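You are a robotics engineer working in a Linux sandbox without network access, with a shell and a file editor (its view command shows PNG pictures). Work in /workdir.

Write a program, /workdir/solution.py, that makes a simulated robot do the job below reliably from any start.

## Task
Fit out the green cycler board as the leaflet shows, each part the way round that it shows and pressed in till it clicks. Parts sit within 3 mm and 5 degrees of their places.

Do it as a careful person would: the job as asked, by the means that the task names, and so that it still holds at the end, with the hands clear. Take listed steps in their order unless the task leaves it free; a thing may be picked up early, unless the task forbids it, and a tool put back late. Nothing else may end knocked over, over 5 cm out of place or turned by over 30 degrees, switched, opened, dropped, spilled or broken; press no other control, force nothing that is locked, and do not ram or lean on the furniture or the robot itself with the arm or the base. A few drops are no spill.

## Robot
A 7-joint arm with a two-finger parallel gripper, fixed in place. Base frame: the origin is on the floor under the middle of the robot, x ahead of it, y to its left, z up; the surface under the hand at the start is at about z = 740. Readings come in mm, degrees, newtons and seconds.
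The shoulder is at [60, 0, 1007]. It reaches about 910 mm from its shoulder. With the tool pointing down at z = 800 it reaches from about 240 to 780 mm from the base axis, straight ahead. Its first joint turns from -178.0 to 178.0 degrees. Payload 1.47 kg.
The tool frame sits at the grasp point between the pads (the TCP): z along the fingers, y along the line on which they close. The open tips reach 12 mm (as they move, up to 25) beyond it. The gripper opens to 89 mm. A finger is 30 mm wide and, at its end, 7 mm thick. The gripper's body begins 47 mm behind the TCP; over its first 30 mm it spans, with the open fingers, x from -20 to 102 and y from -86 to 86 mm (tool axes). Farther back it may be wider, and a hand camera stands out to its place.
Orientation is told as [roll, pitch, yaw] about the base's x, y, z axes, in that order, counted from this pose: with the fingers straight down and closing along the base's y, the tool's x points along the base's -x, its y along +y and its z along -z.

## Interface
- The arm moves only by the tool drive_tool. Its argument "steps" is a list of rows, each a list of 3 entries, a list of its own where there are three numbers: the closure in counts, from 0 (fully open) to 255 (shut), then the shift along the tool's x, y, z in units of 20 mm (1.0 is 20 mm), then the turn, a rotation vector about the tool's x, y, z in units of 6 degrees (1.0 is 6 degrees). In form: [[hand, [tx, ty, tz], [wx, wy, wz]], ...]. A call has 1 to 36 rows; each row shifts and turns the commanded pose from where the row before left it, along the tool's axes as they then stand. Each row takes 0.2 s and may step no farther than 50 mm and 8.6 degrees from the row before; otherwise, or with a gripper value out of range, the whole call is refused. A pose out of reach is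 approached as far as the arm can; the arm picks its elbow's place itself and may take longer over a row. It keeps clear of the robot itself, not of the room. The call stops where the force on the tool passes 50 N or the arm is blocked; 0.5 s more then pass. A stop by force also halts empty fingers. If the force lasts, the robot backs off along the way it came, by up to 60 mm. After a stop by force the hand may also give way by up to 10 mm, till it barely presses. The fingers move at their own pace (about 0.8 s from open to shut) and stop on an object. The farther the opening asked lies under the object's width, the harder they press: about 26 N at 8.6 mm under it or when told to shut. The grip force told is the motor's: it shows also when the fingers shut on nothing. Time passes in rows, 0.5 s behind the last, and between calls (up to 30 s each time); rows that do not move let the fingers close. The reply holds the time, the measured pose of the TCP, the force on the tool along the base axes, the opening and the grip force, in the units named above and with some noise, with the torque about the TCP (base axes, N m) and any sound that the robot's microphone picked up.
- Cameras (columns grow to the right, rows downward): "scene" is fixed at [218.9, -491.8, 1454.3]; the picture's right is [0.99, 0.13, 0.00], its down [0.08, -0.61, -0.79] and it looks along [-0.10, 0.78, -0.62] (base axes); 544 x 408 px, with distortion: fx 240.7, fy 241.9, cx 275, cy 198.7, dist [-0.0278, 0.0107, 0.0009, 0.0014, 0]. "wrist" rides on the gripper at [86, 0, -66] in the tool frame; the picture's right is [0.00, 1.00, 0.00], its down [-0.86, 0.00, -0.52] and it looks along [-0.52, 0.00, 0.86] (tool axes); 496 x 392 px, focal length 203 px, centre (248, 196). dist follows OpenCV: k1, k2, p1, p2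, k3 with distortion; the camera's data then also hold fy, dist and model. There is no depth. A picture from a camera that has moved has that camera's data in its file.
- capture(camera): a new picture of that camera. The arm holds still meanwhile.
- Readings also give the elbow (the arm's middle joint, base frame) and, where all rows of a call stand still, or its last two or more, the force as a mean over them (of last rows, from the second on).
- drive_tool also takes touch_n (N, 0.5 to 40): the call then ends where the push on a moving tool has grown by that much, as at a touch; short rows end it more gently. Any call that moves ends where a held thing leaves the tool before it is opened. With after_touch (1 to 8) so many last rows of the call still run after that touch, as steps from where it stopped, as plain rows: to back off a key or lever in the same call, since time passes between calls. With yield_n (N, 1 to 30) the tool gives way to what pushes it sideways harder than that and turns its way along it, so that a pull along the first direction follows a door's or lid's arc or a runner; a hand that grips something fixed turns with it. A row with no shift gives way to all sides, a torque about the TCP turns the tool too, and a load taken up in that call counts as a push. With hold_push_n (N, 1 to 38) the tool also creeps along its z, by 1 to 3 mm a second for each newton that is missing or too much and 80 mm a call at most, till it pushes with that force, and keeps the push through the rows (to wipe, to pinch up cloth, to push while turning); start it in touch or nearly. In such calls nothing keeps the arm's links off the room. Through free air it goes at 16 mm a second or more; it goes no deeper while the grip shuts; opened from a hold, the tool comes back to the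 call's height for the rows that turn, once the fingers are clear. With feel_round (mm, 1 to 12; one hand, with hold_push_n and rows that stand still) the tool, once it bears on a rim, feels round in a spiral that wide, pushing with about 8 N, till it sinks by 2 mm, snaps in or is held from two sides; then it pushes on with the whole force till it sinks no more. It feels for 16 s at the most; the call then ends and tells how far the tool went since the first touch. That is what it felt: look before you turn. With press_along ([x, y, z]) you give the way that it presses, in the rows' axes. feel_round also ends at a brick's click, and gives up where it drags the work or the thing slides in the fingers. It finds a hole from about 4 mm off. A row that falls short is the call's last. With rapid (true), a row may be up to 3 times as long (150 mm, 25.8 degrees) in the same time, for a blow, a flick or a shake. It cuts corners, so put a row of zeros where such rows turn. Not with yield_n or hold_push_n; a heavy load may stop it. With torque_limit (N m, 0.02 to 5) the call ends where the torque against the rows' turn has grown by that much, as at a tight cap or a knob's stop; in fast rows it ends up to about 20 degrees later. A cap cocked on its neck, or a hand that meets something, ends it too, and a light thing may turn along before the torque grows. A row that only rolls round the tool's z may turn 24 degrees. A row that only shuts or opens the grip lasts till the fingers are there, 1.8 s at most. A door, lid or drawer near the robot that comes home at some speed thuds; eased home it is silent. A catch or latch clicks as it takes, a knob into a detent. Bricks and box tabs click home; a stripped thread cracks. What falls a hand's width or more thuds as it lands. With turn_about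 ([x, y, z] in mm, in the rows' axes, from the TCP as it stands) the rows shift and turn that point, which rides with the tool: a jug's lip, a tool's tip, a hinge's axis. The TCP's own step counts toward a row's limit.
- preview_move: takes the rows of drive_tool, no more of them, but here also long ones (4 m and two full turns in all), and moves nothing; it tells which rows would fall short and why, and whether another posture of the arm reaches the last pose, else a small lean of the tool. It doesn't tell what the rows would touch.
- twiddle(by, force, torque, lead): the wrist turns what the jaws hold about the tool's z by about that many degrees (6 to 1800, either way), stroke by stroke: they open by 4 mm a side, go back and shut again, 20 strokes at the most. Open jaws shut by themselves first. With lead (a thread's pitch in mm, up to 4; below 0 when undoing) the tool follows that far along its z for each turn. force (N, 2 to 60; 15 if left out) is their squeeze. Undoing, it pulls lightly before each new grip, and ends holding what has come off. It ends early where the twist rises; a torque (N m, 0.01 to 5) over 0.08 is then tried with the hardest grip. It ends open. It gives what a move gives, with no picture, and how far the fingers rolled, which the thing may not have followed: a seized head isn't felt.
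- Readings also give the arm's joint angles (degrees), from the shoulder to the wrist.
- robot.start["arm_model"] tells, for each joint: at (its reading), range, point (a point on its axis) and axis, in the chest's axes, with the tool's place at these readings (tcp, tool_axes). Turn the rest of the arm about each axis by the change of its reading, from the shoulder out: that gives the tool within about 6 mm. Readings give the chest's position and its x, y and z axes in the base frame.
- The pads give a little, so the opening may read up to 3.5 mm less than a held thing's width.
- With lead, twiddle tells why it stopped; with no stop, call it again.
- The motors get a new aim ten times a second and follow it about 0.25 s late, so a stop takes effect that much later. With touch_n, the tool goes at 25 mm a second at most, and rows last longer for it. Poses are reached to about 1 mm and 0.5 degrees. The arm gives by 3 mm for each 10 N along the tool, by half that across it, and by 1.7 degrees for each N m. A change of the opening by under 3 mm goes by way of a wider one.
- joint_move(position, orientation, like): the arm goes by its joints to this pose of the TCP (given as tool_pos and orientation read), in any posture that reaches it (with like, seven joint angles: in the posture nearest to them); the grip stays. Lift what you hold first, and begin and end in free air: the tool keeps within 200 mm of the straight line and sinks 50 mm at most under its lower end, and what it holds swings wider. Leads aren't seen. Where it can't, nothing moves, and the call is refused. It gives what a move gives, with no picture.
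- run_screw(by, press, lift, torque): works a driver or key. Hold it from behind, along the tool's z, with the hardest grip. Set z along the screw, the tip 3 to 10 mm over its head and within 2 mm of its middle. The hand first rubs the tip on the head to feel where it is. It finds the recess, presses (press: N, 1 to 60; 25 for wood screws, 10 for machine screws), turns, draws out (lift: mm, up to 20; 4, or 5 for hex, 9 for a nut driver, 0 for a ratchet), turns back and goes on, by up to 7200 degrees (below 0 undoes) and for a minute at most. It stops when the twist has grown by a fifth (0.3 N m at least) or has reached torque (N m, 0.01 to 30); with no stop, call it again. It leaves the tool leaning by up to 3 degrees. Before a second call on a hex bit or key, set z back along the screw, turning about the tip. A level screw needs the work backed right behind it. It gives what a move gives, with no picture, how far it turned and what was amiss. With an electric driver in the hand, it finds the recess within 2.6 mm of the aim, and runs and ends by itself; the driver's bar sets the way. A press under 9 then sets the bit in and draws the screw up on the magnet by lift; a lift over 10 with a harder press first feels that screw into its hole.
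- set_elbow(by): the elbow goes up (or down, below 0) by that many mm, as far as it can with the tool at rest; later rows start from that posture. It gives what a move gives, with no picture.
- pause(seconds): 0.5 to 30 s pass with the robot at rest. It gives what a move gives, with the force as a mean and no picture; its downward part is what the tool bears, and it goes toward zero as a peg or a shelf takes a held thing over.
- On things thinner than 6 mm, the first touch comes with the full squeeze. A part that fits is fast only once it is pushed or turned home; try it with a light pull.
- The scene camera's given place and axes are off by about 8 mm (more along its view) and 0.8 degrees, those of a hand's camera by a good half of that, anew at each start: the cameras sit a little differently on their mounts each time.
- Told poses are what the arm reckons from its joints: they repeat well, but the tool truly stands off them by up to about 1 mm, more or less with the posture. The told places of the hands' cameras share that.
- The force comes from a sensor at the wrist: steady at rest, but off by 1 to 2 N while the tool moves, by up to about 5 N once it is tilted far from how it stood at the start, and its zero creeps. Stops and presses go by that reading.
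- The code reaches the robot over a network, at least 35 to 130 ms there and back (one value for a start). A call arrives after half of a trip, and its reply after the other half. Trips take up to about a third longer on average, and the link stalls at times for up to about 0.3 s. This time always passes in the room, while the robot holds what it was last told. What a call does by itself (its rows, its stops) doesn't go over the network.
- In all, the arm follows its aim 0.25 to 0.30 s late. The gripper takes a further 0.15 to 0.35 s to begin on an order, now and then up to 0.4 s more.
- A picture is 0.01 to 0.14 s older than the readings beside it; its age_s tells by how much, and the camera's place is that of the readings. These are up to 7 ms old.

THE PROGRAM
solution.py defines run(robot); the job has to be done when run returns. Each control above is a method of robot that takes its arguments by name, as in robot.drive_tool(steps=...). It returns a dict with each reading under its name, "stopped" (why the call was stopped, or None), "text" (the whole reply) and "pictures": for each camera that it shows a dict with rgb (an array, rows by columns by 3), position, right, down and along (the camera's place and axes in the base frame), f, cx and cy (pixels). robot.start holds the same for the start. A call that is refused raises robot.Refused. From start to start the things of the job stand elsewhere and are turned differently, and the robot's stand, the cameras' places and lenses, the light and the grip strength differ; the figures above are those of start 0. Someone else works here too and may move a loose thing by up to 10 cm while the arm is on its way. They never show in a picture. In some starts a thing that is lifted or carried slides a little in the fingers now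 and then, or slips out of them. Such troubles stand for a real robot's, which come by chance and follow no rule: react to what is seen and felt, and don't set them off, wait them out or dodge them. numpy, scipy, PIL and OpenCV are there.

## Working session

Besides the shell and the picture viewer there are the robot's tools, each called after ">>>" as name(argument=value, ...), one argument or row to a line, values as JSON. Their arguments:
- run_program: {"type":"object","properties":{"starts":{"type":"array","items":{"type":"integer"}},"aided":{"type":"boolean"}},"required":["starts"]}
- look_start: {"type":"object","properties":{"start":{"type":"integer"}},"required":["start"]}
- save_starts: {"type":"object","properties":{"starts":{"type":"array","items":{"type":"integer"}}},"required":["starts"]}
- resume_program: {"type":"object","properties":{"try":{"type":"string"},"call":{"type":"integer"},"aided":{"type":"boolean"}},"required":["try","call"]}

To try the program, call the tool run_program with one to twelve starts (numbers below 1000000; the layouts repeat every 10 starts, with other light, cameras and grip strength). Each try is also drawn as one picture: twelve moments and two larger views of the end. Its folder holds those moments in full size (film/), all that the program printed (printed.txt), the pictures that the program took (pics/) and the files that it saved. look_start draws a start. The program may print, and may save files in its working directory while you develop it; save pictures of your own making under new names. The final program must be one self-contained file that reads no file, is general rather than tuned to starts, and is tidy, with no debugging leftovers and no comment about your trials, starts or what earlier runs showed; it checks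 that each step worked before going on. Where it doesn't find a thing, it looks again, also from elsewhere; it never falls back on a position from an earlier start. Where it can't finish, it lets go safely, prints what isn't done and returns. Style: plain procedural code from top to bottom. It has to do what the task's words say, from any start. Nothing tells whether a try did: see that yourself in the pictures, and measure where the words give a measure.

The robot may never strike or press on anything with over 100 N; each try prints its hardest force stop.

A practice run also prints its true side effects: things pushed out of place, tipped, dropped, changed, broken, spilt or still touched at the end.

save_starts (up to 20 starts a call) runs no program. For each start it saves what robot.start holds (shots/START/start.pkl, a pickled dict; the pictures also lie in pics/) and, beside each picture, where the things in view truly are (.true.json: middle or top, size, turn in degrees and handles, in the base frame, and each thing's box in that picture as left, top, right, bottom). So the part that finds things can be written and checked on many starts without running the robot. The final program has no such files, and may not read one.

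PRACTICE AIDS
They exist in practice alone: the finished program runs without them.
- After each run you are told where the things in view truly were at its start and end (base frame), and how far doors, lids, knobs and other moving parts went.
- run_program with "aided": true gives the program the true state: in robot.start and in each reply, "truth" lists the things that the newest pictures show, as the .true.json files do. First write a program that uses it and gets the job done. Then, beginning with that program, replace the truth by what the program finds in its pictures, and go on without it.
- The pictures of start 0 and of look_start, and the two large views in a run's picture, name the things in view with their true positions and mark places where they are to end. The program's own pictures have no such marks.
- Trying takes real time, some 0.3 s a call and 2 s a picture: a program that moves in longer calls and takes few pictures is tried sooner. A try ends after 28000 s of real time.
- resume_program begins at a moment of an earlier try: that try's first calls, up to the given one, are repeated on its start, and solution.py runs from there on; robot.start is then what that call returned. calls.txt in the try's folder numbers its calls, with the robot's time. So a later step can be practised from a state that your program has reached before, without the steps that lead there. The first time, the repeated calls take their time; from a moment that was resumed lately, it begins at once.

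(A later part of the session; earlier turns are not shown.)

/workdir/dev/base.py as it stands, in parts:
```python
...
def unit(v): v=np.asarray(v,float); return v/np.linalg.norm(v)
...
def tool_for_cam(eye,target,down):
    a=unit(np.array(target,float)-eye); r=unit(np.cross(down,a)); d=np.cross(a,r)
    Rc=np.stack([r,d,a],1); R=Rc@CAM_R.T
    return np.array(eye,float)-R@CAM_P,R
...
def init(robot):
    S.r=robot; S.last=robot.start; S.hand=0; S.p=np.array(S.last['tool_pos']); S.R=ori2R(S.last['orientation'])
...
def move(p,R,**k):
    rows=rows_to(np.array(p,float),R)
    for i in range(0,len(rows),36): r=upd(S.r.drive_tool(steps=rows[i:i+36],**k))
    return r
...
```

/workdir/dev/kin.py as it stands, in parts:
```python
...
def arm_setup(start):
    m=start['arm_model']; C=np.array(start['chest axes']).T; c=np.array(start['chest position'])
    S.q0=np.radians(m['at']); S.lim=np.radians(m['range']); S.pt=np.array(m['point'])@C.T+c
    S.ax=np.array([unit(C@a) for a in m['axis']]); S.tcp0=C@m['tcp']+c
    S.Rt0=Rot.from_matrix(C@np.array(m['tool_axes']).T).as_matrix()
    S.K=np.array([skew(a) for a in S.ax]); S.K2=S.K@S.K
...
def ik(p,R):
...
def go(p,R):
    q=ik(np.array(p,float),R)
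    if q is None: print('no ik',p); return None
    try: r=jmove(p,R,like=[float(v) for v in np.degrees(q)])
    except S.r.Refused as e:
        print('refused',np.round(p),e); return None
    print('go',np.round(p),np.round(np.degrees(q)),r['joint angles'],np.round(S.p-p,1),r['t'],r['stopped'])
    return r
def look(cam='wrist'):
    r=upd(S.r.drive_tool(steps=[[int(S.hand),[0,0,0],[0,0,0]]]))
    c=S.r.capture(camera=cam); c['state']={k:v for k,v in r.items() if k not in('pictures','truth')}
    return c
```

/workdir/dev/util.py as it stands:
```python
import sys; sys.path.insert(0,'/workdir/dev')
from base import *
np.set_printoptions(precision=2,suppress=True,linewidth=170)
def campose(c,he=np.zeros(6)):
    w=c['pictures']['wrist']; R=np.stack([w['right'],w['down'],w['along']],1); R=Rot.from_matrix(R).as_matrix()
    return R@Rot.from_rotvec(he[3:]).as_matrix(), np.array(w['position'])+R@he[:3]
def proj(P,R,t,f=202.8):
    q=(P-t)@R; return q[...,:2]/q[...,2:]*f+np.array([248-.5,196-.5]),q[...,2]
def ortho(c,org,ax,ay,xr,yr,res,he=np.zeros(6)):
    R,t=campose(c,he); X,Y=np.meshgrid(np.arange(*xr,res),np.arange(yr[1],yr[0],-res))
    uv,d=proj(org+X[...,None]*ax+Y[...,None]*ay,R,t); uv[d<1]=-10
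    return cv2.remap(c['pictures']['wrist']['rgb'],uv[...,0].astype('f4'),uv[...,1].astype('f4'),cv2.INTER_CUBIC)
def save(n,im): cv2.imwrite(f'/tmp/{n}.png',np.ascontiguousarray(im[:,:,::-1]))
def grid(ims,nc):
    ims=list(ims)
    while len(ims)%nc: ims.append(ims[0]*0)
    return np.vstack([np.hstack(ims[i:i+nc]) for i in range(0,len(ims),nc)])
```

View /tmp/m0.png

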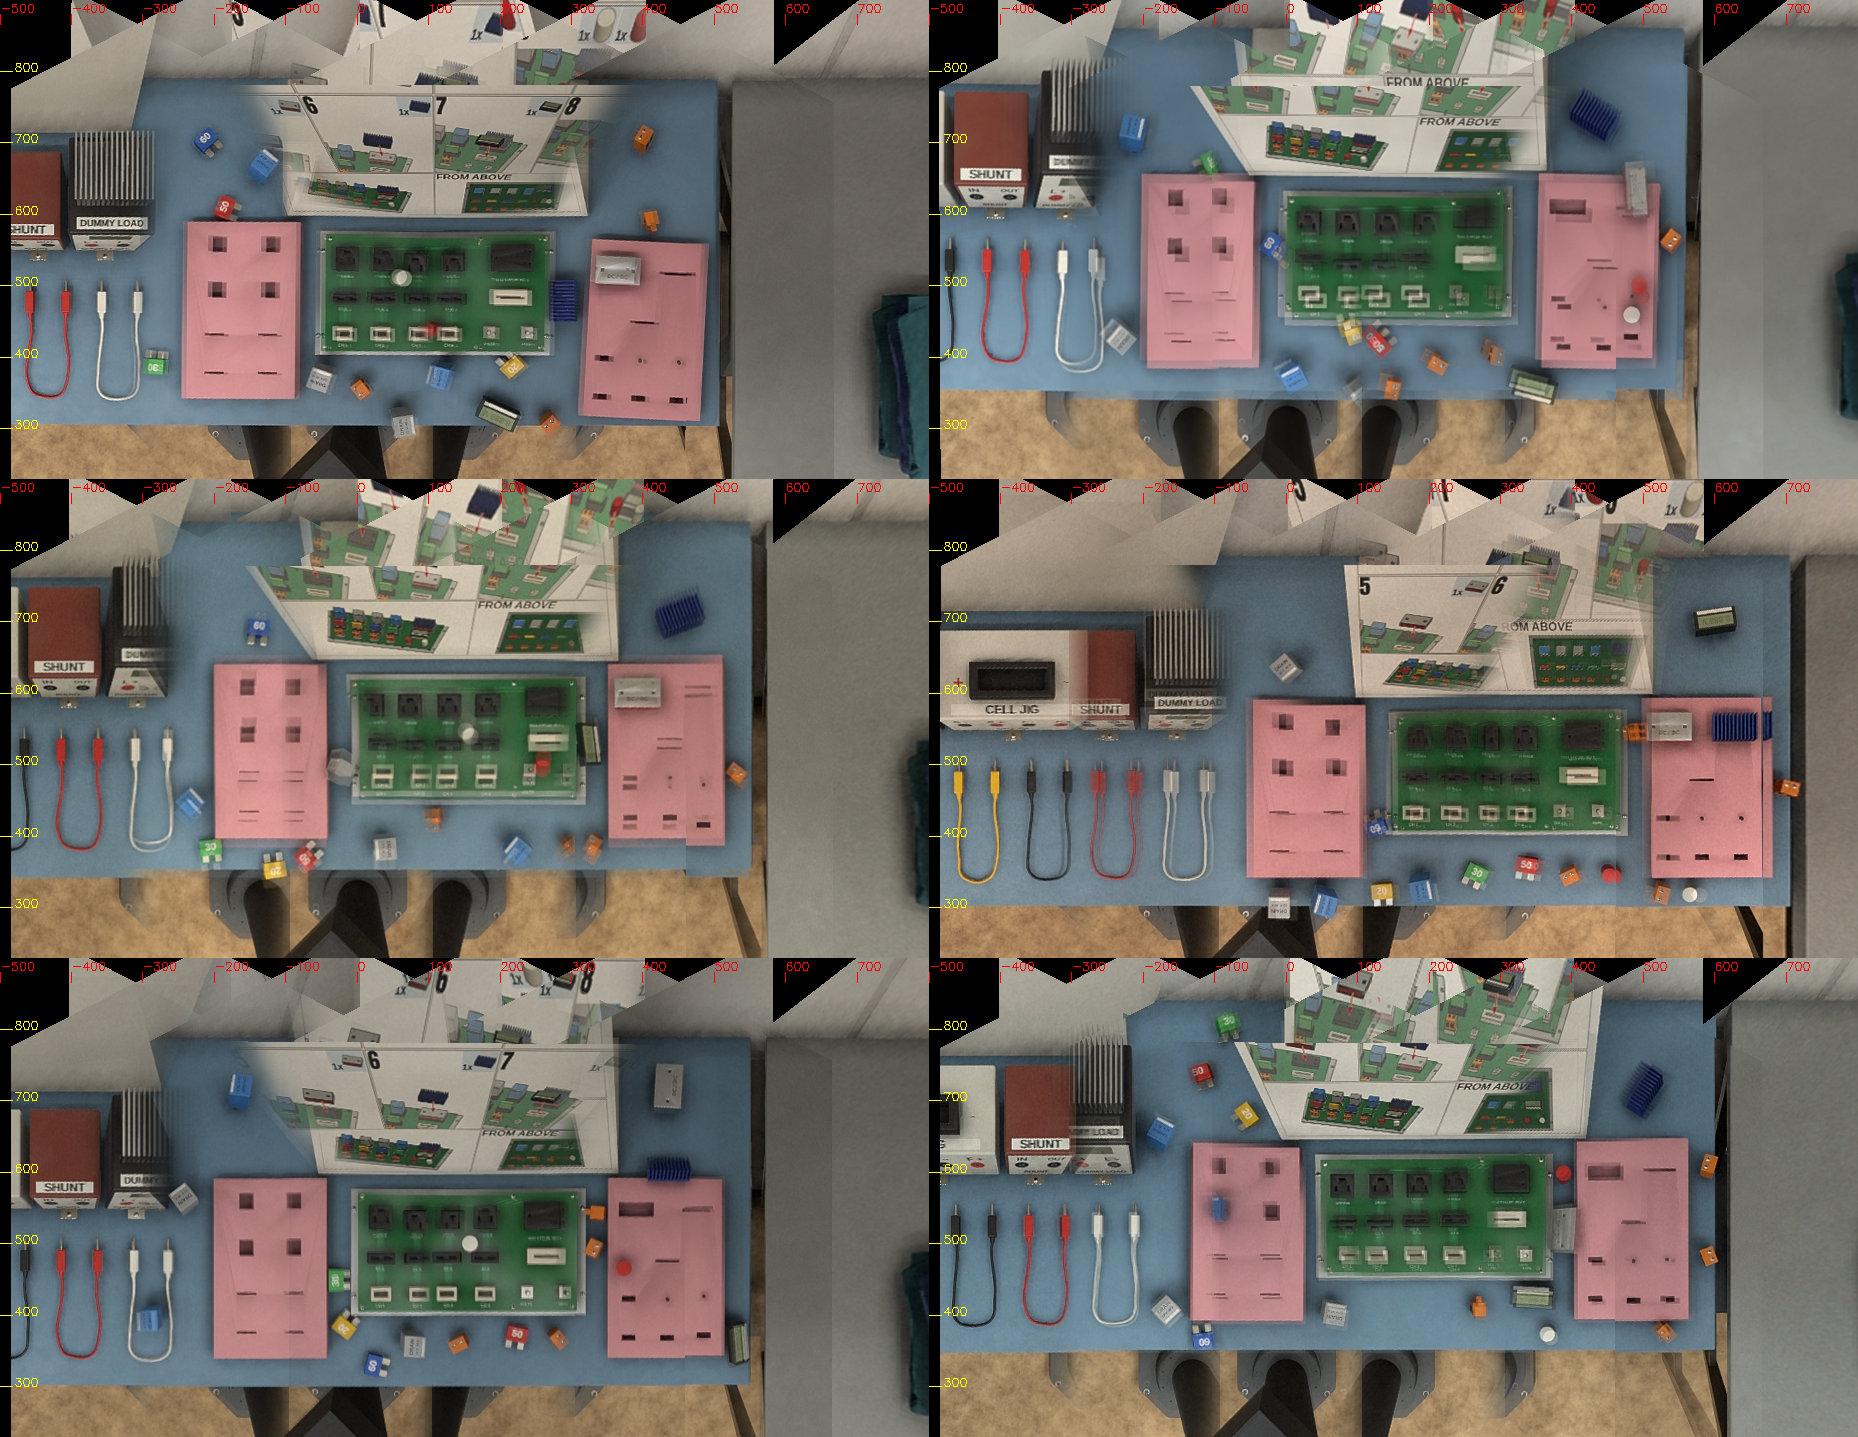

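View /tmp/m1.png

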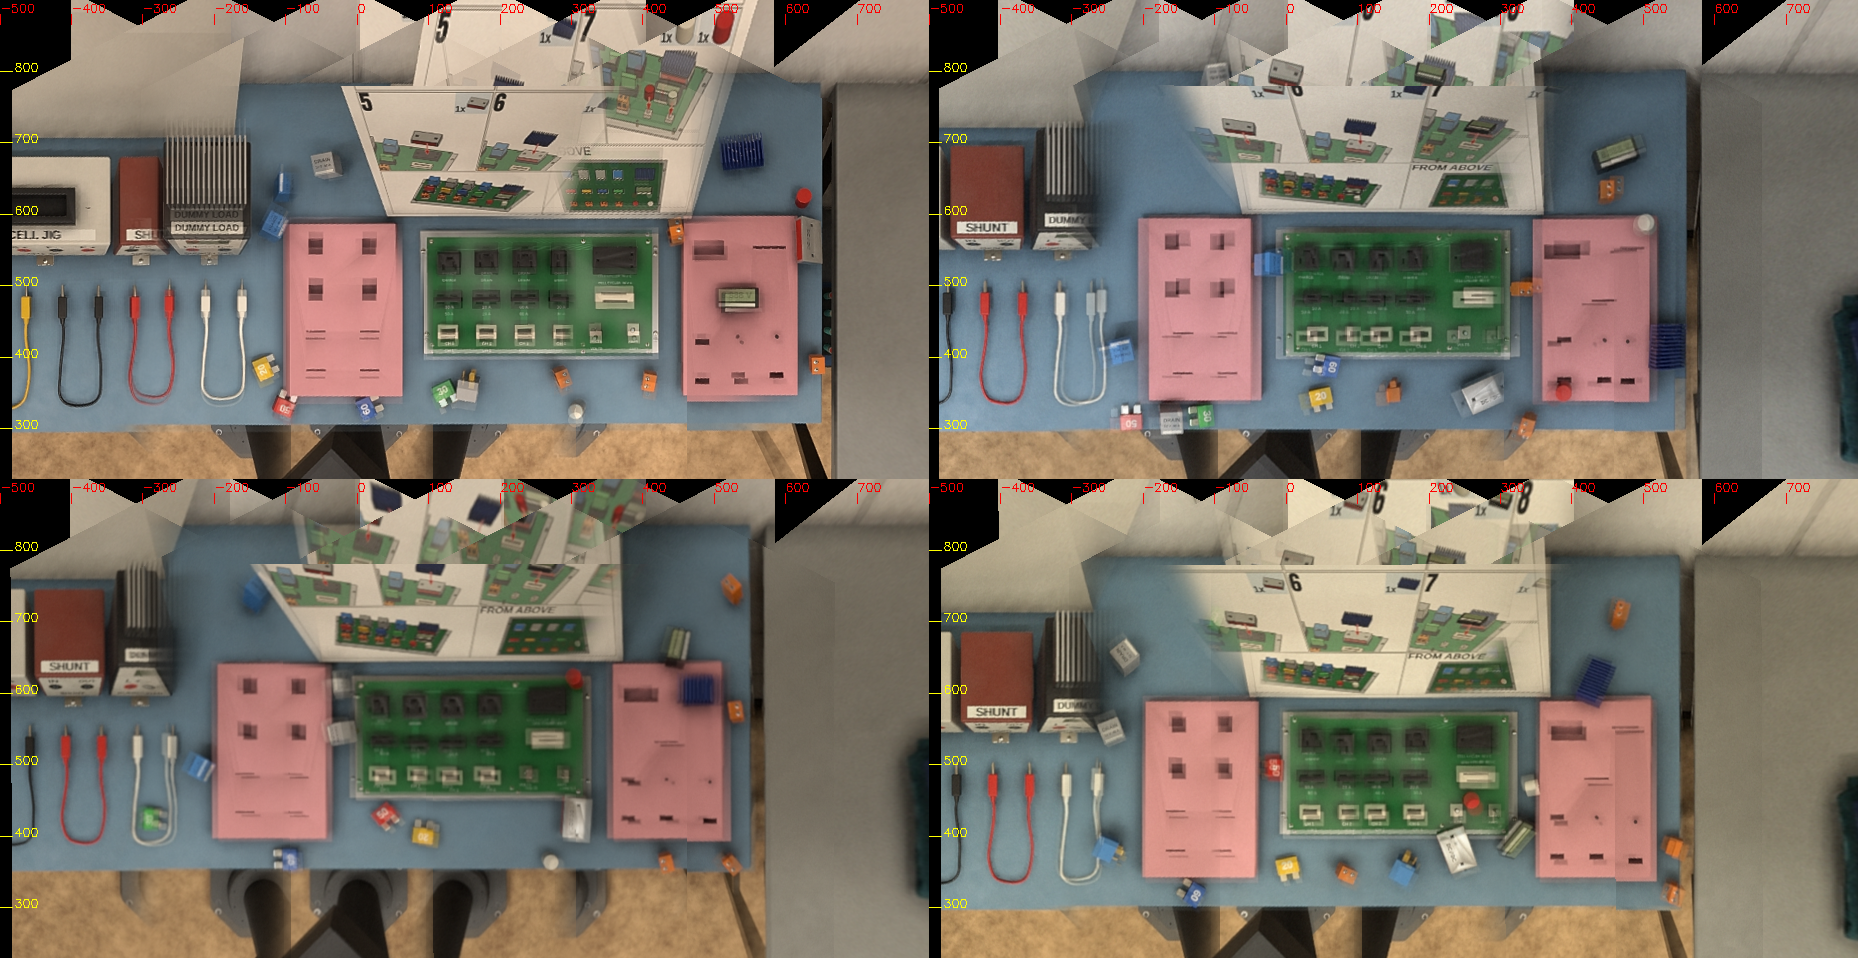

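```bash
cd /workdir
sed -i "s/^    print('go'.*$//" dev/kin.py
cat dev/base.py dev/kin.py > solution.py; cat >> solution.py <<'EOF'
def run(robot):
    init(robot); arm_setup(robot.start)
    v=unit([1,1,0]); u=unit([1,-1,0]); z=np.array([0,0,1.])
    out=[]
    T=robot.start['truth']
    l9=any(abs(t['centre'][0]-375)<2 and abs(t['centre'][1]-136)<2 for t in T)
    if l9: tg=[(375,136,753),(442,105,754),(517,59,754),(577,91,750),(307,194,753),(254,248,744),(658,-108,748)]; bc=(160,490)
    else: tg=[(443,64,750),(359,152,751),(128,459,758),(110,354,758),(680,-90,756)]; bc=(160,490)
    def view(eye,d,lean,tag):
        a=-z*np.cos(np.radians(lean))+d*np.sin(np.radians(lean))
        p,R=tool_for_cam(eye,eye+a,d)
        if ik(p,R) is None or ik(p+z*110,R) is None: return
        if go(p+z*110,R):
            move(p,R); c=look(); c['tag']=tag; out.append(c); move(p+z*110,R)
    for k,d in enumerate((u,-v,-u,unit(u+v*.6))):
        view(u*bc[0]+v*bc[1]+z*920-d*60,d,15+12*k,-1)
    for i,t in enumerate(tg):
        for az in range(0,360,60):
            d=u*np.cos(np.radians(az))+v*np.sin(np.radians(az))
            eye=np.array(t,float)-d*52; eye[2]=740+80
            view(eye,d,61,i)
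    pickle.dump(out,open('out.pkl','wb'))
EOF
```

```text
(no output)
```

>>> run_program(
  starts=[9,7],
  aided=true,
)

```text
start 9: the program ran to its end; ended at 259 s after 220 calls; force stops 0; side effects: none; picture: runs/005_start9/film.png
truly, at the start (base frame, mm): blue relay middle [375.0, 136.0, 753.0], turned 117.0 degrees; red fuse middle [336.0, 367.0, 745.0], turned 44.0 degrees; terminal block middle [616.0, -147.0, 753.0], turned 27.0 degrees; grey relay middle [294.0, 614.0, 758.0], turned 84.0 degrees; yellow fuse middle [254.0, 248.0, 744.0], turned 147.0 degrees; terminal block middle [307.0, 194.0, 753.0], turned -69.0 degrees; grey relay middle [214.0, 558.0, 758.0], turned -24.0 degrees; blue fuse middle [134.0, 323.0, 744.0], turned 15.0 degrees; terminal block middle [658.0, -108.0, 748.0], turned 27.0 degrees; blue relay middle [100.0, 446.0, 755.0], turned 132.0 degrees; green fuse middle [429.0, 563.0, 744.0], turned -156.0 degrees; terminal block middle [821.0, 171.0, 753.0], turned 32.0 degrees; converter module middle [442.0, 105.0, 754.0], turned -115.0 degrees; display module middle [517.0, 59.0, 754.0], turned -175.0 degrees; red knob middle [499.0, 138.0, 764.0], turned 42.0 degrees; white knob middle [577.0, 91.0, 750.0], turned 56.0 degrees
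truly, at the end (base frame, mm): blue relay middle [375.0, 136.0, 753.0], turned 117.0 degrees; red fuse middle [336.0, 367.0, 745.0], turned 44.0 degrees; terminal block middle [616.0, -147.0, 753.0], turned 27.0 degrees; grey relay middle [294.0, 614.0, 758.0], turned 84.0 degrees; yellow fuse middle [254.0, 248.0, 744.0], turned 147.0 degrees; terminal block middle [307.0, 194.0, 753.0], turned -69.0 degrees; grey relay middle [214.0, 558.0, 758.0], turned -24.0 degrees; blue fuse middle [134.0, 323.0, 744.0], turned 15.0 degrees; terminal block middle [658.0, -108.0, 748.0], turned 27.0 degrees; blue relay middle [100.0, 446.0, 755.0], turned 132.0 degrees; green fuse middle [429.0, 563.0, 744.0], turned -156.0 degrees; converter module middle [442.0, 105.0, 754.0], turned -115.0 degrees; display module middle [517.0, 59.0, 754.0], turned -175.0 degrees; red knob middle [499.0, 138.0, 764.0], turned 42.0 degrees; white knob middle [577.0, 91.0, 750.0], turned 56.0 degrees; heat sink middle [734.0, 129.0, 756.0], turned -159.0 degrees

start 7: the program ran to its end; ended at 209 s after 170 calls; force stops 0; side effects: none; picture: runs/005_start7/film.png
truly, at the start (base frame, mm): blue relay middle [359.0, 387.0, 756.0], turned 44.0 degrees; red fuse middle [68.0, 385.0, 744.0], turned -43.0 degrees; terminal block middle [591.0, 113.0, 755.0], turned 134.0 degrees; grey relay middle [110.0, 354.0, 758.0], turned -42.0 degrees; yellow fuse middle [271.0, 215.0, 744.0], turned -33.0 degrees; terminal block middle [359.0, 152.0, 751.0], turned -94.0 degrees; grey relay middle [461.0, 608.0, 758.0], turned 143.0 degrees; blue fuse middle [310.0, 244.0, 747.0], turned 34.0 degrees; terminal block middle [757.0, 123.0, 753.0], turned -135.0 degrees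; blue relay middle [128.0, 459.0, 758.0], turned 147.0 degrees; green fuse middle [137.0, 319.0, 744.0], turned 52.0 degrees; terminal block middle [462.0, -13.0, 753.0], turned 28.0 degrees; converter module middle [443.0, 64.0, 750.0], turned -21.0 degrees; display module middle [800.0, 148.0, 750.0], turned -26.0 degrees; red knob middle [528.0, -13.0, 765.0], turned -144.0 degrees; white knob middle [761.0, 49.0, 765.0], turned 160.0 degrees
truly, at the end (base frame, mm): blue relay middle [359.0, 387.0, 756.0], turned 44.0 degrees; terminal block middle [591.0, 113.0, 755.0], turned 134.0 degrees; grey relay middle [110.0, 354.0, 758.0], turned -42.0 degrees; yellow fuse middle [271.0, 215.0, 744.0], turned -33.0 degrees; terminal block middle [359.0, 152.0, 751.0], turned -94.0 degrees; blue fuse middle [310.0, 244.0, 747.0], turned 34.0 degrees; blue relay middle [128.0, 459.0, 758.0], turned 147.0 degrees; green fuse middle [137.0, 319.0, 744.0], turned 52.0 degrees; terminal block middle [462.0, -13.0, 753.0], turned 28.0 degrees; converter module middle [443.0, 64.0, 750.0], turned -21.0 degrees; red knob middle [528.0, -13.0, 765.0], turned -144.0 degrees; white knob middle [761.0, 49.0, 765.0], turned 160.0 degrees; heat sink middle [672.0, -79.0, 753.0], turned -138.0 degrees; module holder middle [638.0, 24.0, 752.0], turned -45.0 degrees; folded t-shirt middle [875.0, -349.0, 792.0], turned -45.0 degrees; folded t-shirt middle [879.0, -352.0, 771.0], turned -44.0 degrees
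```

```bash
cd /workdir
cat >> dev/util.py <<'EOF'
def zoom(c,P,he=np.zeros(6),half=26,n=260,Rt=None):
    R,t=Rt if Rt else campose(c,he); a=unit(P-t); r=unit(np.cross(a,[0,0,1.])); d=np.cross(a,r)
    g=(np.arange(n)+.5-n/2)/n*2*half; X,Y=np.meshgrid(g,g)
    uv,dd=proj(P+X[...,None]*r+Y[...,None]*d,R,t)
    return cv2.remap(c['pictures']['wrist']['rgb'],uv[...,0].astype('f4'),uv[...,1].astype('f4'),cv2.INTER_CUBIC)
def gam(im,g=.7): return (255*(im/255.)**g).astype('u1')
EOF
cat > /tmp/d.py <<'EOF'
import sys; sys.path.insert(0,'/workdir/dev')
from util import *
for s,tg,hs in ((9,[(375,136,753),(442,105,754),(517,59,754),(577,91,750),(307,194,753),(254,248,744),(658,-108,748)],[28,38,36,22,22,26,22]),(7,[(443,64,750),(359,152,751),(128,459,758),(110,354,758),(672,-79,753)],[38,22,28,28,38])):
    o=pickle.load(open(f'runs/005_start{s}/out.pkl','rb')); rows=[]
    for i,t in enumerate(tg):
        ims=[zoom(c,np.array(t,float),half=hs[i]) for c in o if c['tag']==i]
        ims+=[ims[0]*0]*(6-len(ims)); rows+=ims
    save(f'z{s}',gam(grid(rows,6)))
EOF
python3 /tmp/d.py
```

```text
(no output)
```

View /tmp/z9.png

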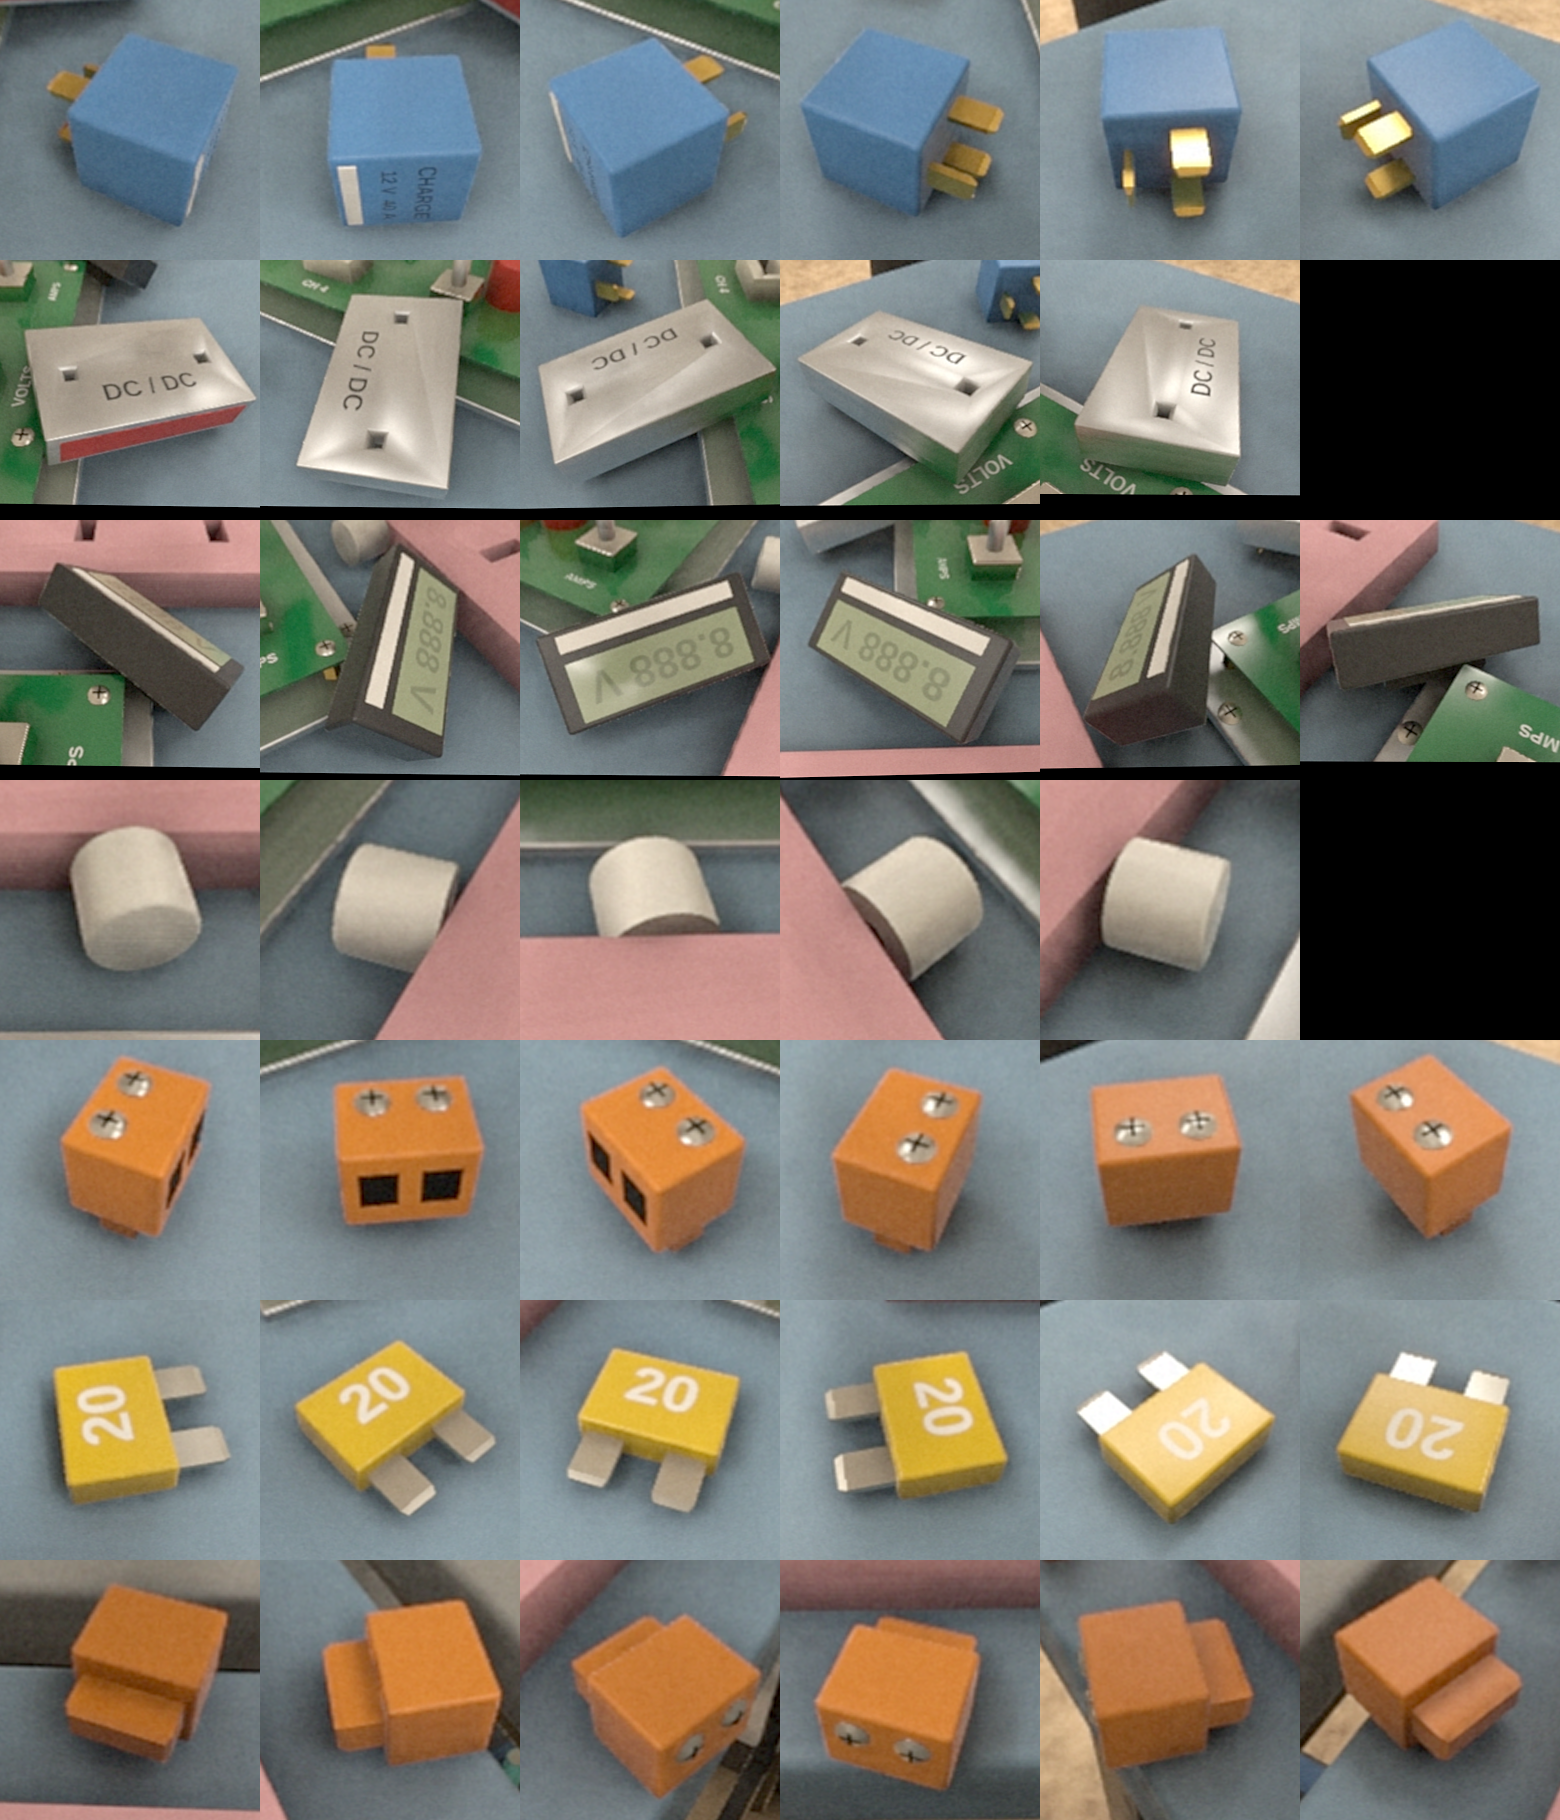

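View /tmp/z7.png

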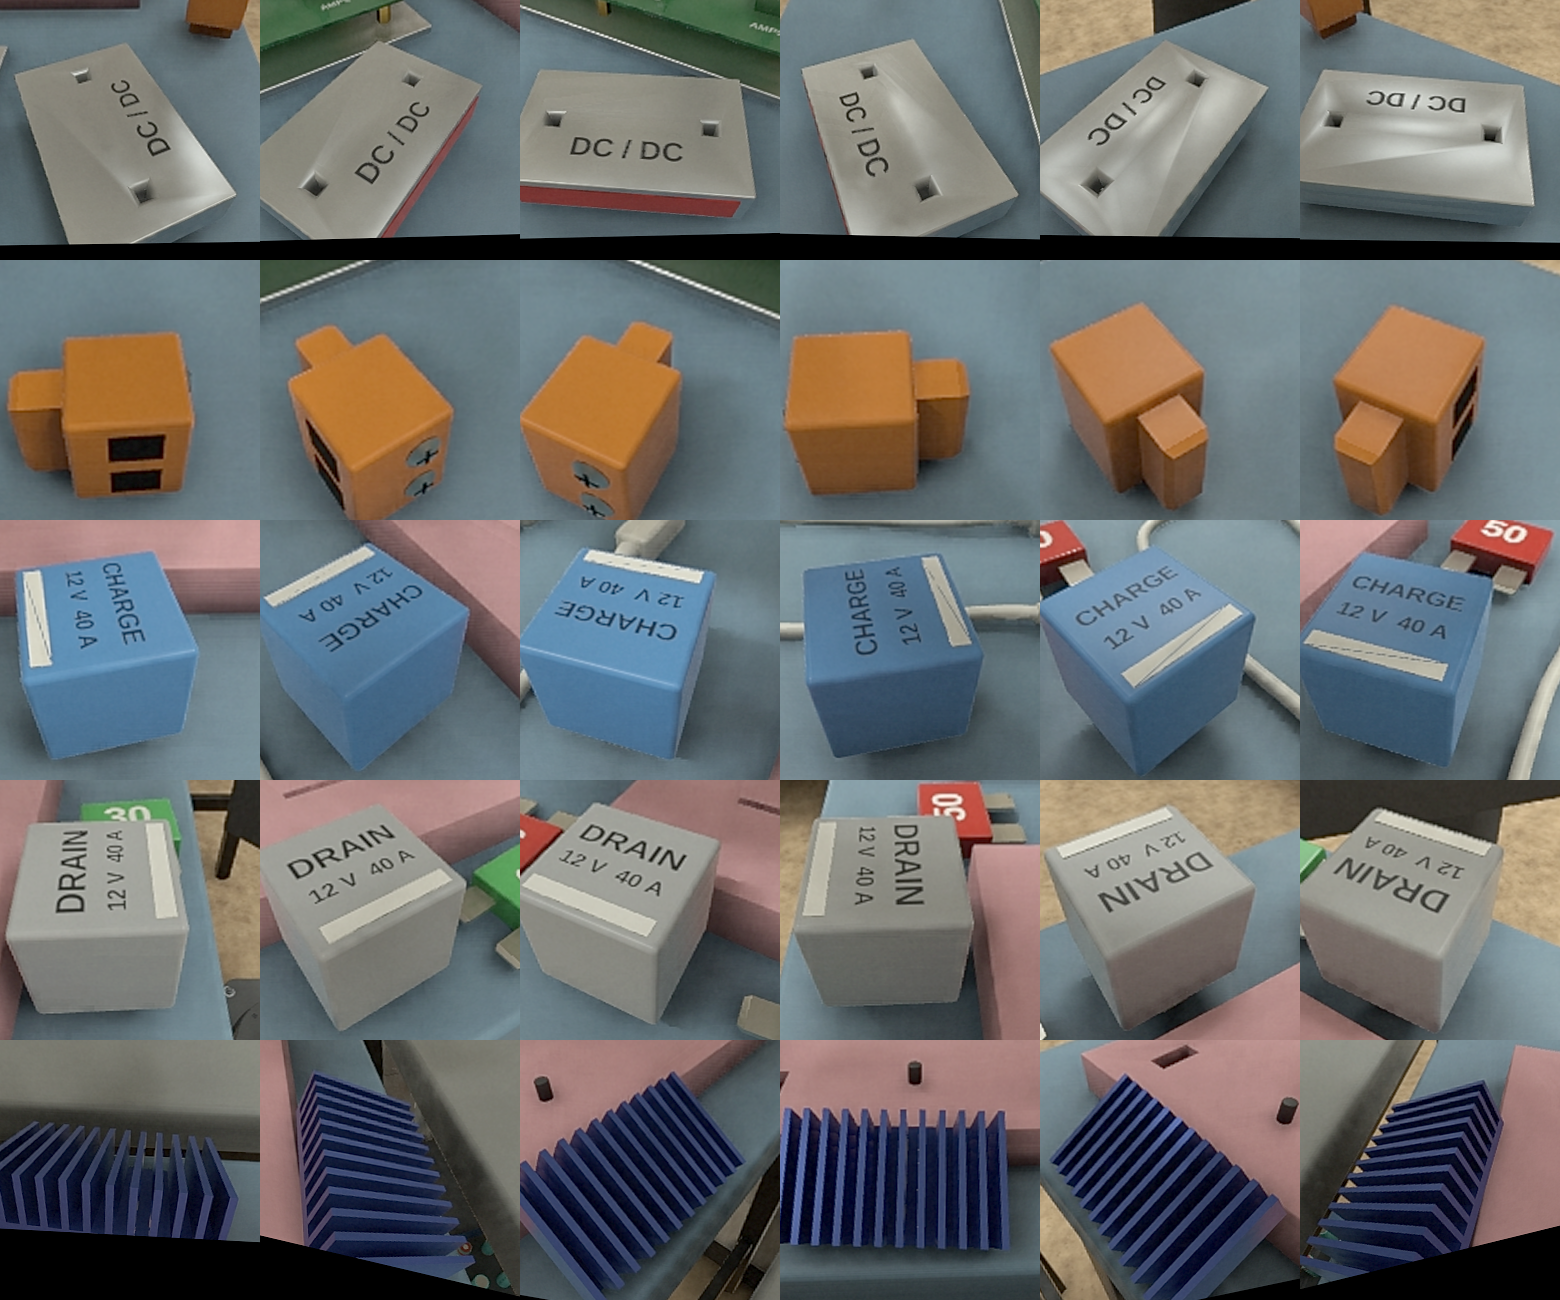

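```bash
cd /workdir; mkdir -p src; cat > src/a_shapes.py <<'EOF'
"""Fits out the cycler board: finds the parts with the hand camera, stands them up where needed and presses them home.

Poses are 4 x 4 matrices in mm. The board's frame has x to the right, y to the back and z = 0 on the bench.
A part's frame has the same axes when the part is fitted, and its origin in the face that it sits on.
"""
from types import SimpleNamespace

import cv2
import numpy as np
from scipy import ndimage
from scipy.spatial.transform import Rotation

UP = np.array([0.0, 0.0, 1.0])
S = SimpleNamespace()


# ---------------------------------------------------------------- poses

def unit(v):
    v = np.asarray(v, float)
    return v / np.maximum(np.linalg.norm(v, axis=-1, keepdims=True), 1e-9)


def pose(R=None, p=(0, 0, 0)):
    T = np.eye(4)
    T[:3, :3] = np.eye(3) if R is None else R
    T[:3, 3] = p
    return T


def turn(axis, degrees):
    axis = np.eye(3)["xyz".index(axis)] if isinstance(axis, str) else unit(axis)
    return pose(Rotation.from_rotvec(axis * np.radians(degrees)).as_matrix())


def shift(x, y=0.0, z=0.0):
    return pose(p=x if np.ndim(x) else (x, y, z))


def inv(T):
    return np.linalg.inv(T)


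def apply(T, points):
    return np.asarray(points, float) @ np.swapaxes(T[..., :3, :3], -1, -2) + (T[..., None, :3, 3] if T.ndim > 2 else T[:3, 3])


def angle_between(A, B):
    cosine = ((A[..., :3, :3] * B[..., :3, :3]).sum((-1, -2)) - 1) / 2
    return np.degrees(np.arccos(np.clip(cosine, -1, 1)))


def nudged(T, step):
    """T moved by a shift and a rotation vector, both in its own axes."""
    step = np.asarray(step, float)
    D = np.zeros(step.shape[:-1] + (4, 4))
    D[..., :3, :3] = Rotation.from_rotvec(step[..., 3:]).as_matrix()
    D[..., :3, 3] = step[..., :3]
    D[..., 3, 3] = 1
    return T @ D


def offset(A, B):
    """The step for which nudged(A, step) is B."""
    D = inv(A) @ B
    return np.concatenate([D[..., :3, 3], Rotation.from_matrix(D[..., :3, :3]).as_rotvec()], -1)


# ---------------------------------------------------------------- shapes

def box(x, y, wide, deep, low, high, paint, kind="box"):
    """A block (or an upright cylinder, kind "round"); a flat one is a mark on the face that it lies in."""
    return SimpleNamespace(mid=np.array([x, y, (low + high) / 2]), half=np.array([wide, deep, high - low]) / 2, paint=paint, kind=kind)


def disc(x, y, across, low, high, paint):
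    return box(x, y, across, across, low, high, paint, "round")


def spread(half, step):
    n = max(1, int(round(2 * half / step)))
    return ((np.arange(n) + 0.5) / n * 2 - 1) * half


def is_mark(piece):
    return piece.half.min() == 0


def outward(mark, body):
    k = int(np.argmin(mark.half))
    return np.eye(3)[k] * np.sign(mark.mid[k] - body.mid[k])


def edge_samples(pieces, step):
    """Rows of point, direction, the normals of the two faces that meet there, whether it shows only as an outline, and piece."""
    rows = []
    for n, b in enumerate(pieces):
        face = outward(b, pieces[0]) if is_mark(b) else None
        if b.kind == "round":
            for a in spread(np.pi, min(step / b.half[0], 0.8)):
                out, along = np.array([np.cos(a), np.sin(a), 0]), np.array([-np.sin(a), np.cos(a), 0])
                for s in (1, -1) if face is None else (0,):
                    normals = (s * UP, out) if face is None else (face, face)
                    rows.append([*(b.mid + out * b.half + s * UP * b.half), *along, *normals[0], *normals[1], 0, n])
            for a in spread(np.pi, 0.2) if face is None else ():
                before, out, after = (np.array([np.cos(a + d), np.sin(a + d), 0]) for d in (-np.pi / 31, 0, np.pi / 31))
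                rows += [[*(b.mid + out * b.half + z * UP), *UP, *before, *after, 1, n] for z in spread(b.half[2] - 1, step)]
            continue
        for k in range(3):
            e, u, v = np.roll(np.eye(3), -k, 0)
            if b.half[k] < 1.2:
                continue
            for su in (1, -1) if u @ b.half else (0,):
                for sv in (1, -1) if v @ b.half else (0,):
                    normals = (su * u, sv * v) if face is None else (face, face)
                    corner = b.mid + (su * u + sv * v) * b.half
                    rows += [[*(corner + t * e), *e, *normals[0], *normals[1], 0, n] for t in spread(b.half[k] - 0.8, step)]
    return np.array(rows)


def skin_samples(pieces, step):
    """Rows of point, normal, area, face number and piece, over all outer faces."""
    rows = []
    for n, b in enumerate(pieces):
        if is_mark(b):
            continue
        for k in (2,) if b.kind == "round" else range(3):
            e, u, v = np.roll(np.eye(3), -k, 0)
            us, vs = spread(u @ b.half, step), spread(v @ b.half, step)
            area = 4 * (u @ b.half) * (v @ b.half) / len(us) / len(vs)
            rows += [[*(b.mid + s * e * b.half + i * u + j * v), *(s * e), area, n * 20 + 2 * k + (s > 0), n]
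                     for s in (1, -1) for i in us for j in vs if b.kind == "box" or np.hypot(i, j) < b.half[0]]
        for a in spread(np.pi, step / b.half[0]) if b.kind == "round" else ():
            out = np.array([np.cos(a), np.sin(a), 0])
            rows += [[*(b.mid + out * b.half + z * UP), *out, step ** 2, n * 20 + 6 + int((a + np.pi) * 2), n] for z in spread(b.half[2], step)]
    rows = np.array(rows)
    for n, b in enumerate(pieces):
        if is_mark(b):
            d = np.abs(rows[:, :3] - b.mid)
            on = (d <= b.half + 0.01).all(1) & ((b.kind == "box") | (np.hypot(d[:, 0], d[:, 1]) < b.half[0]))
            rows[on, 8] = n
    return rows


def blocks_of(pieces, inner=False):
    """Middles and half sizes of the solid pieces; a cylinder counts as the block round it, or the one inside it."""
    solid = [b for b in pieces if not is_mark(b)]
    return np.array([b.mid for b in solid]), np.array([b.half * ([0.7, 0.7, 1] if inner and b.kind == "round" else 1) for b in solid])


def outside(points, pieces, own):
    keep = np.ones(len(points), bool)
    for n, b in enumerate(pieces):
        if not is_mark(b) and b.kind == "box":
            keep &= ~((np.abs(points - b.mid) < b.half + 0.01).all(1) & (own != n) & np.array([not is_mark(pieces[int(i)]) for i in own]))
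    return keep


def model(pieces, step=2.5, **facts):
    edges = edge_samples(pieces, step)
    return SimpleNamespace(pieces=pieces, edges=edges, blocks=blocks_of(pieces), inner=blocks_of(pieces, True), **facts)
EOF
cat > src/b_edges.py <<'EOF'


# ---------------------------------------------------------------- cameras and edges

def camera_pose(picture):
    axes = np.stack([picture["right"], picture["down"], picture["along"]], 1)
    return pose(Rotation.from_matrix(axes).as_matrix(), picture["position"])


def project(view, points):
    """Pixel and depth of points that are given in the camera's axes."""
    depth = points[..., 2]
    return points[..., :2] / np.maximum(depth, 1e-3)[..., None] * view.f + view.centre, depth


def in_picture(view, pixels, depth, border=3):
    rows, columns = view.rgb.shape[:2]
    return (depth > 10) & (pixels.min(-1) > border) & (pixels[..., 0] < columns - 1 - border) & (pixels[..., 1] < rows - 1 - border)


def lookup(image, pixels):
    flat = np.clip(pixels.reshape(-1, 2), -9, 9999).astype(np.float32)
    padded = np.concatenate([flat, np.zeros((1024 - len(flat) % 1024, 2), np.float32)]).reshape(-1, 1024, 2)
    found = cv2.remap(image, padded, None, cv2.INTER_LINEAR, borderMode=cv2.BORDER_REPLICATE)
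    return found.reshape((-1,) + image.shape[2:])[:len(flat)].reshape(pixels.shape[:-1] + image.shape[2:])


def blocked(points, eye, mids, halves):
    """Whether the lines from the points to the eye pass through any of these blocks, all in one frame."""
    ray = (eye - points).astype(np.float32)
    ray[np.abs(ray) < 1e-4] = 1e-4
    scale, points = 1 / ray, points.astype(np.float32)
    start = 0.5 / np.sqrt((ray * ray).sum(-1))
    hit = np.zeros(ray.shape[:-1], bool)
    for mid, half in zip(np.float32(mids), np.float32(halves) - np.float32(0.1)):
        middle, reach = (mid - points) * scale, half * np.abs(scale)
        enter, leave = middle - reach, middle + reach
        enter = np.maximum(np.maximum(enter[..., 0], enter[..., 1]), np.maximum(enter[..., 2], start))
        hit |= enter < np.minimum(np.minimum(leave[..., 0], leave[..., 1]), np.minimum(leave[..., 2], 1))
    return hit


def edge_terms(view, shape, Ts, seen, reach):
    """For each pose in Ts and each edge sample: how many pixels off the picture's edge lies, its strength, and the slope of that
    distance to a step of the pose."""
    E = shape.edges
    M = inv(view.cam) @ Ts
    which, sample = np.nonzero(seen)
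    R = M[which, :3, :3]
    point = np.einsum("nij,nj->ni", R, E[sample, :3]) + M[which, :3, 3]
    pixel, depth = project(view, point)
    plane = np.cross(point, np.einsum("nij,nj->ni", R, E[sample, 3:6]))
    normal = unit(plane[:, :2])
    steps = np.arange(-reach - 1, reach + 1.5) * (1.0 if reach > 3 else 0.7)
    slopes = lookup(view.slopes, pixel[:, None] + steps[:, None] * normal[:, None])
    across = slopes[..., :3] * normal[:, None, :1] + slopes[..., 3:] * normal[:, None, 1:]
    strength = np.sqrt(np.maximum(2 * (across ** 2).sum(-1) - (slopes ** 2).sum(-1), 1e-9))
    inner = strength[:, 1:-1]
    peaks = np.where((inner >= strength[:, :-2]) & (inner >= strength[:, 2:]), inner / (inner + 0.03), 0)
    merit = peaks * np.exp(-0.5 * (steps[1:-1] / (0.8 * reach)) ** 2)
    best, rows = merit.argmax(1), np.arange(len(point))
    a, b, c = (strength[rows, best + k] for k in range(3))
    distance = steps[best + 1] + (steps[1] - steps[0]) * np.clip(0.5 * (c - a) / np.maximum(2 * b - a - c, 1e-6), -0.5, 0.5)
    pull = np.column_stack([normal, -(normal * point[:, :2]).sum(1) / depth]) * (view.f / depth)[:, None]
    own = np.einsum("nji,nj->ni", R, pull)
    return SimpleNamespace(which=which, sample=sample, distance=distance, weight=peaks[rows, best], pixel=pixel, normal=normal,
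                           slope=np.hstack([own, np.cross(E[sample, :3], own)]), camera_slope=-np.hstack([pull, np.cross(point, pull)]))


def unhidden(view, shape, Ts, points, screens):
    """Which of a shape's points, at each pose, lie in the picture with nothing in front of them."""
    eye = inv(Ts)[:, None, :3, :3] @ view.cam[:3, 3] + inv(Ts)[:, None, :3, 3]
    pixel, depth = project(view, apply(inv(view.cam) @ Ts, points))
    seen = in_picture(view, pixel, depth) & ~blocked(points[None], eye, *shape.inner)
    for T, mids, halves in screens:
        seen &= ~blocked(apply(inv(T) @ Ts, points), apply(inv(T), view.cam[:3, 3]), mids, halves)
    return seen & (lookup(view.hand, pixel) >= depth), unit(eye - points)


def edges_seen(view, shape, Ts, screens):
    E = shape.edges
    seen, toward = unhidden(view, shape, Ts, E[:, :3], screens)
    one, two = (toward * E[:, 6:9]).sum(-1), (toward * E[:, 9:12]).sum(-1)
    facing = np.where(E[:, 12] > 0, one * two < 0, np.maximum(one, two) > 0.12)
    return seen & facing & (np.abs((toward * E[:, 3:6]).sum(-1)) < 0.95)


def slopes_of(rgb):
    smooth = cv2.GaussianBlur(np.sqrt(rgb.astype(np.float32) / 255), (0, 0), 0.7)
    grey = smooth.mean(2, keepdims=True)
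    smooth = grey + 1.6 * (smooth - grey)
    return np.dstack([cv2.Scharr(smooth, cv2.CV_32F, 1, 0), cv2.Scharr(smooth, cv2.CV_32F, 0, 1)]) / 32
EOF
python3 - <<'EOF'
import cv2,numpy as np
a=np.random.rand(50,50,6).astype('f4'); m=np.random.rand(4,1024,2).astype('f4')*40
print(cv2.remap(a,m,None,cv2.INTER_LINEAR).shape)
EOF
```

```text
(4, 1024, 6)
```

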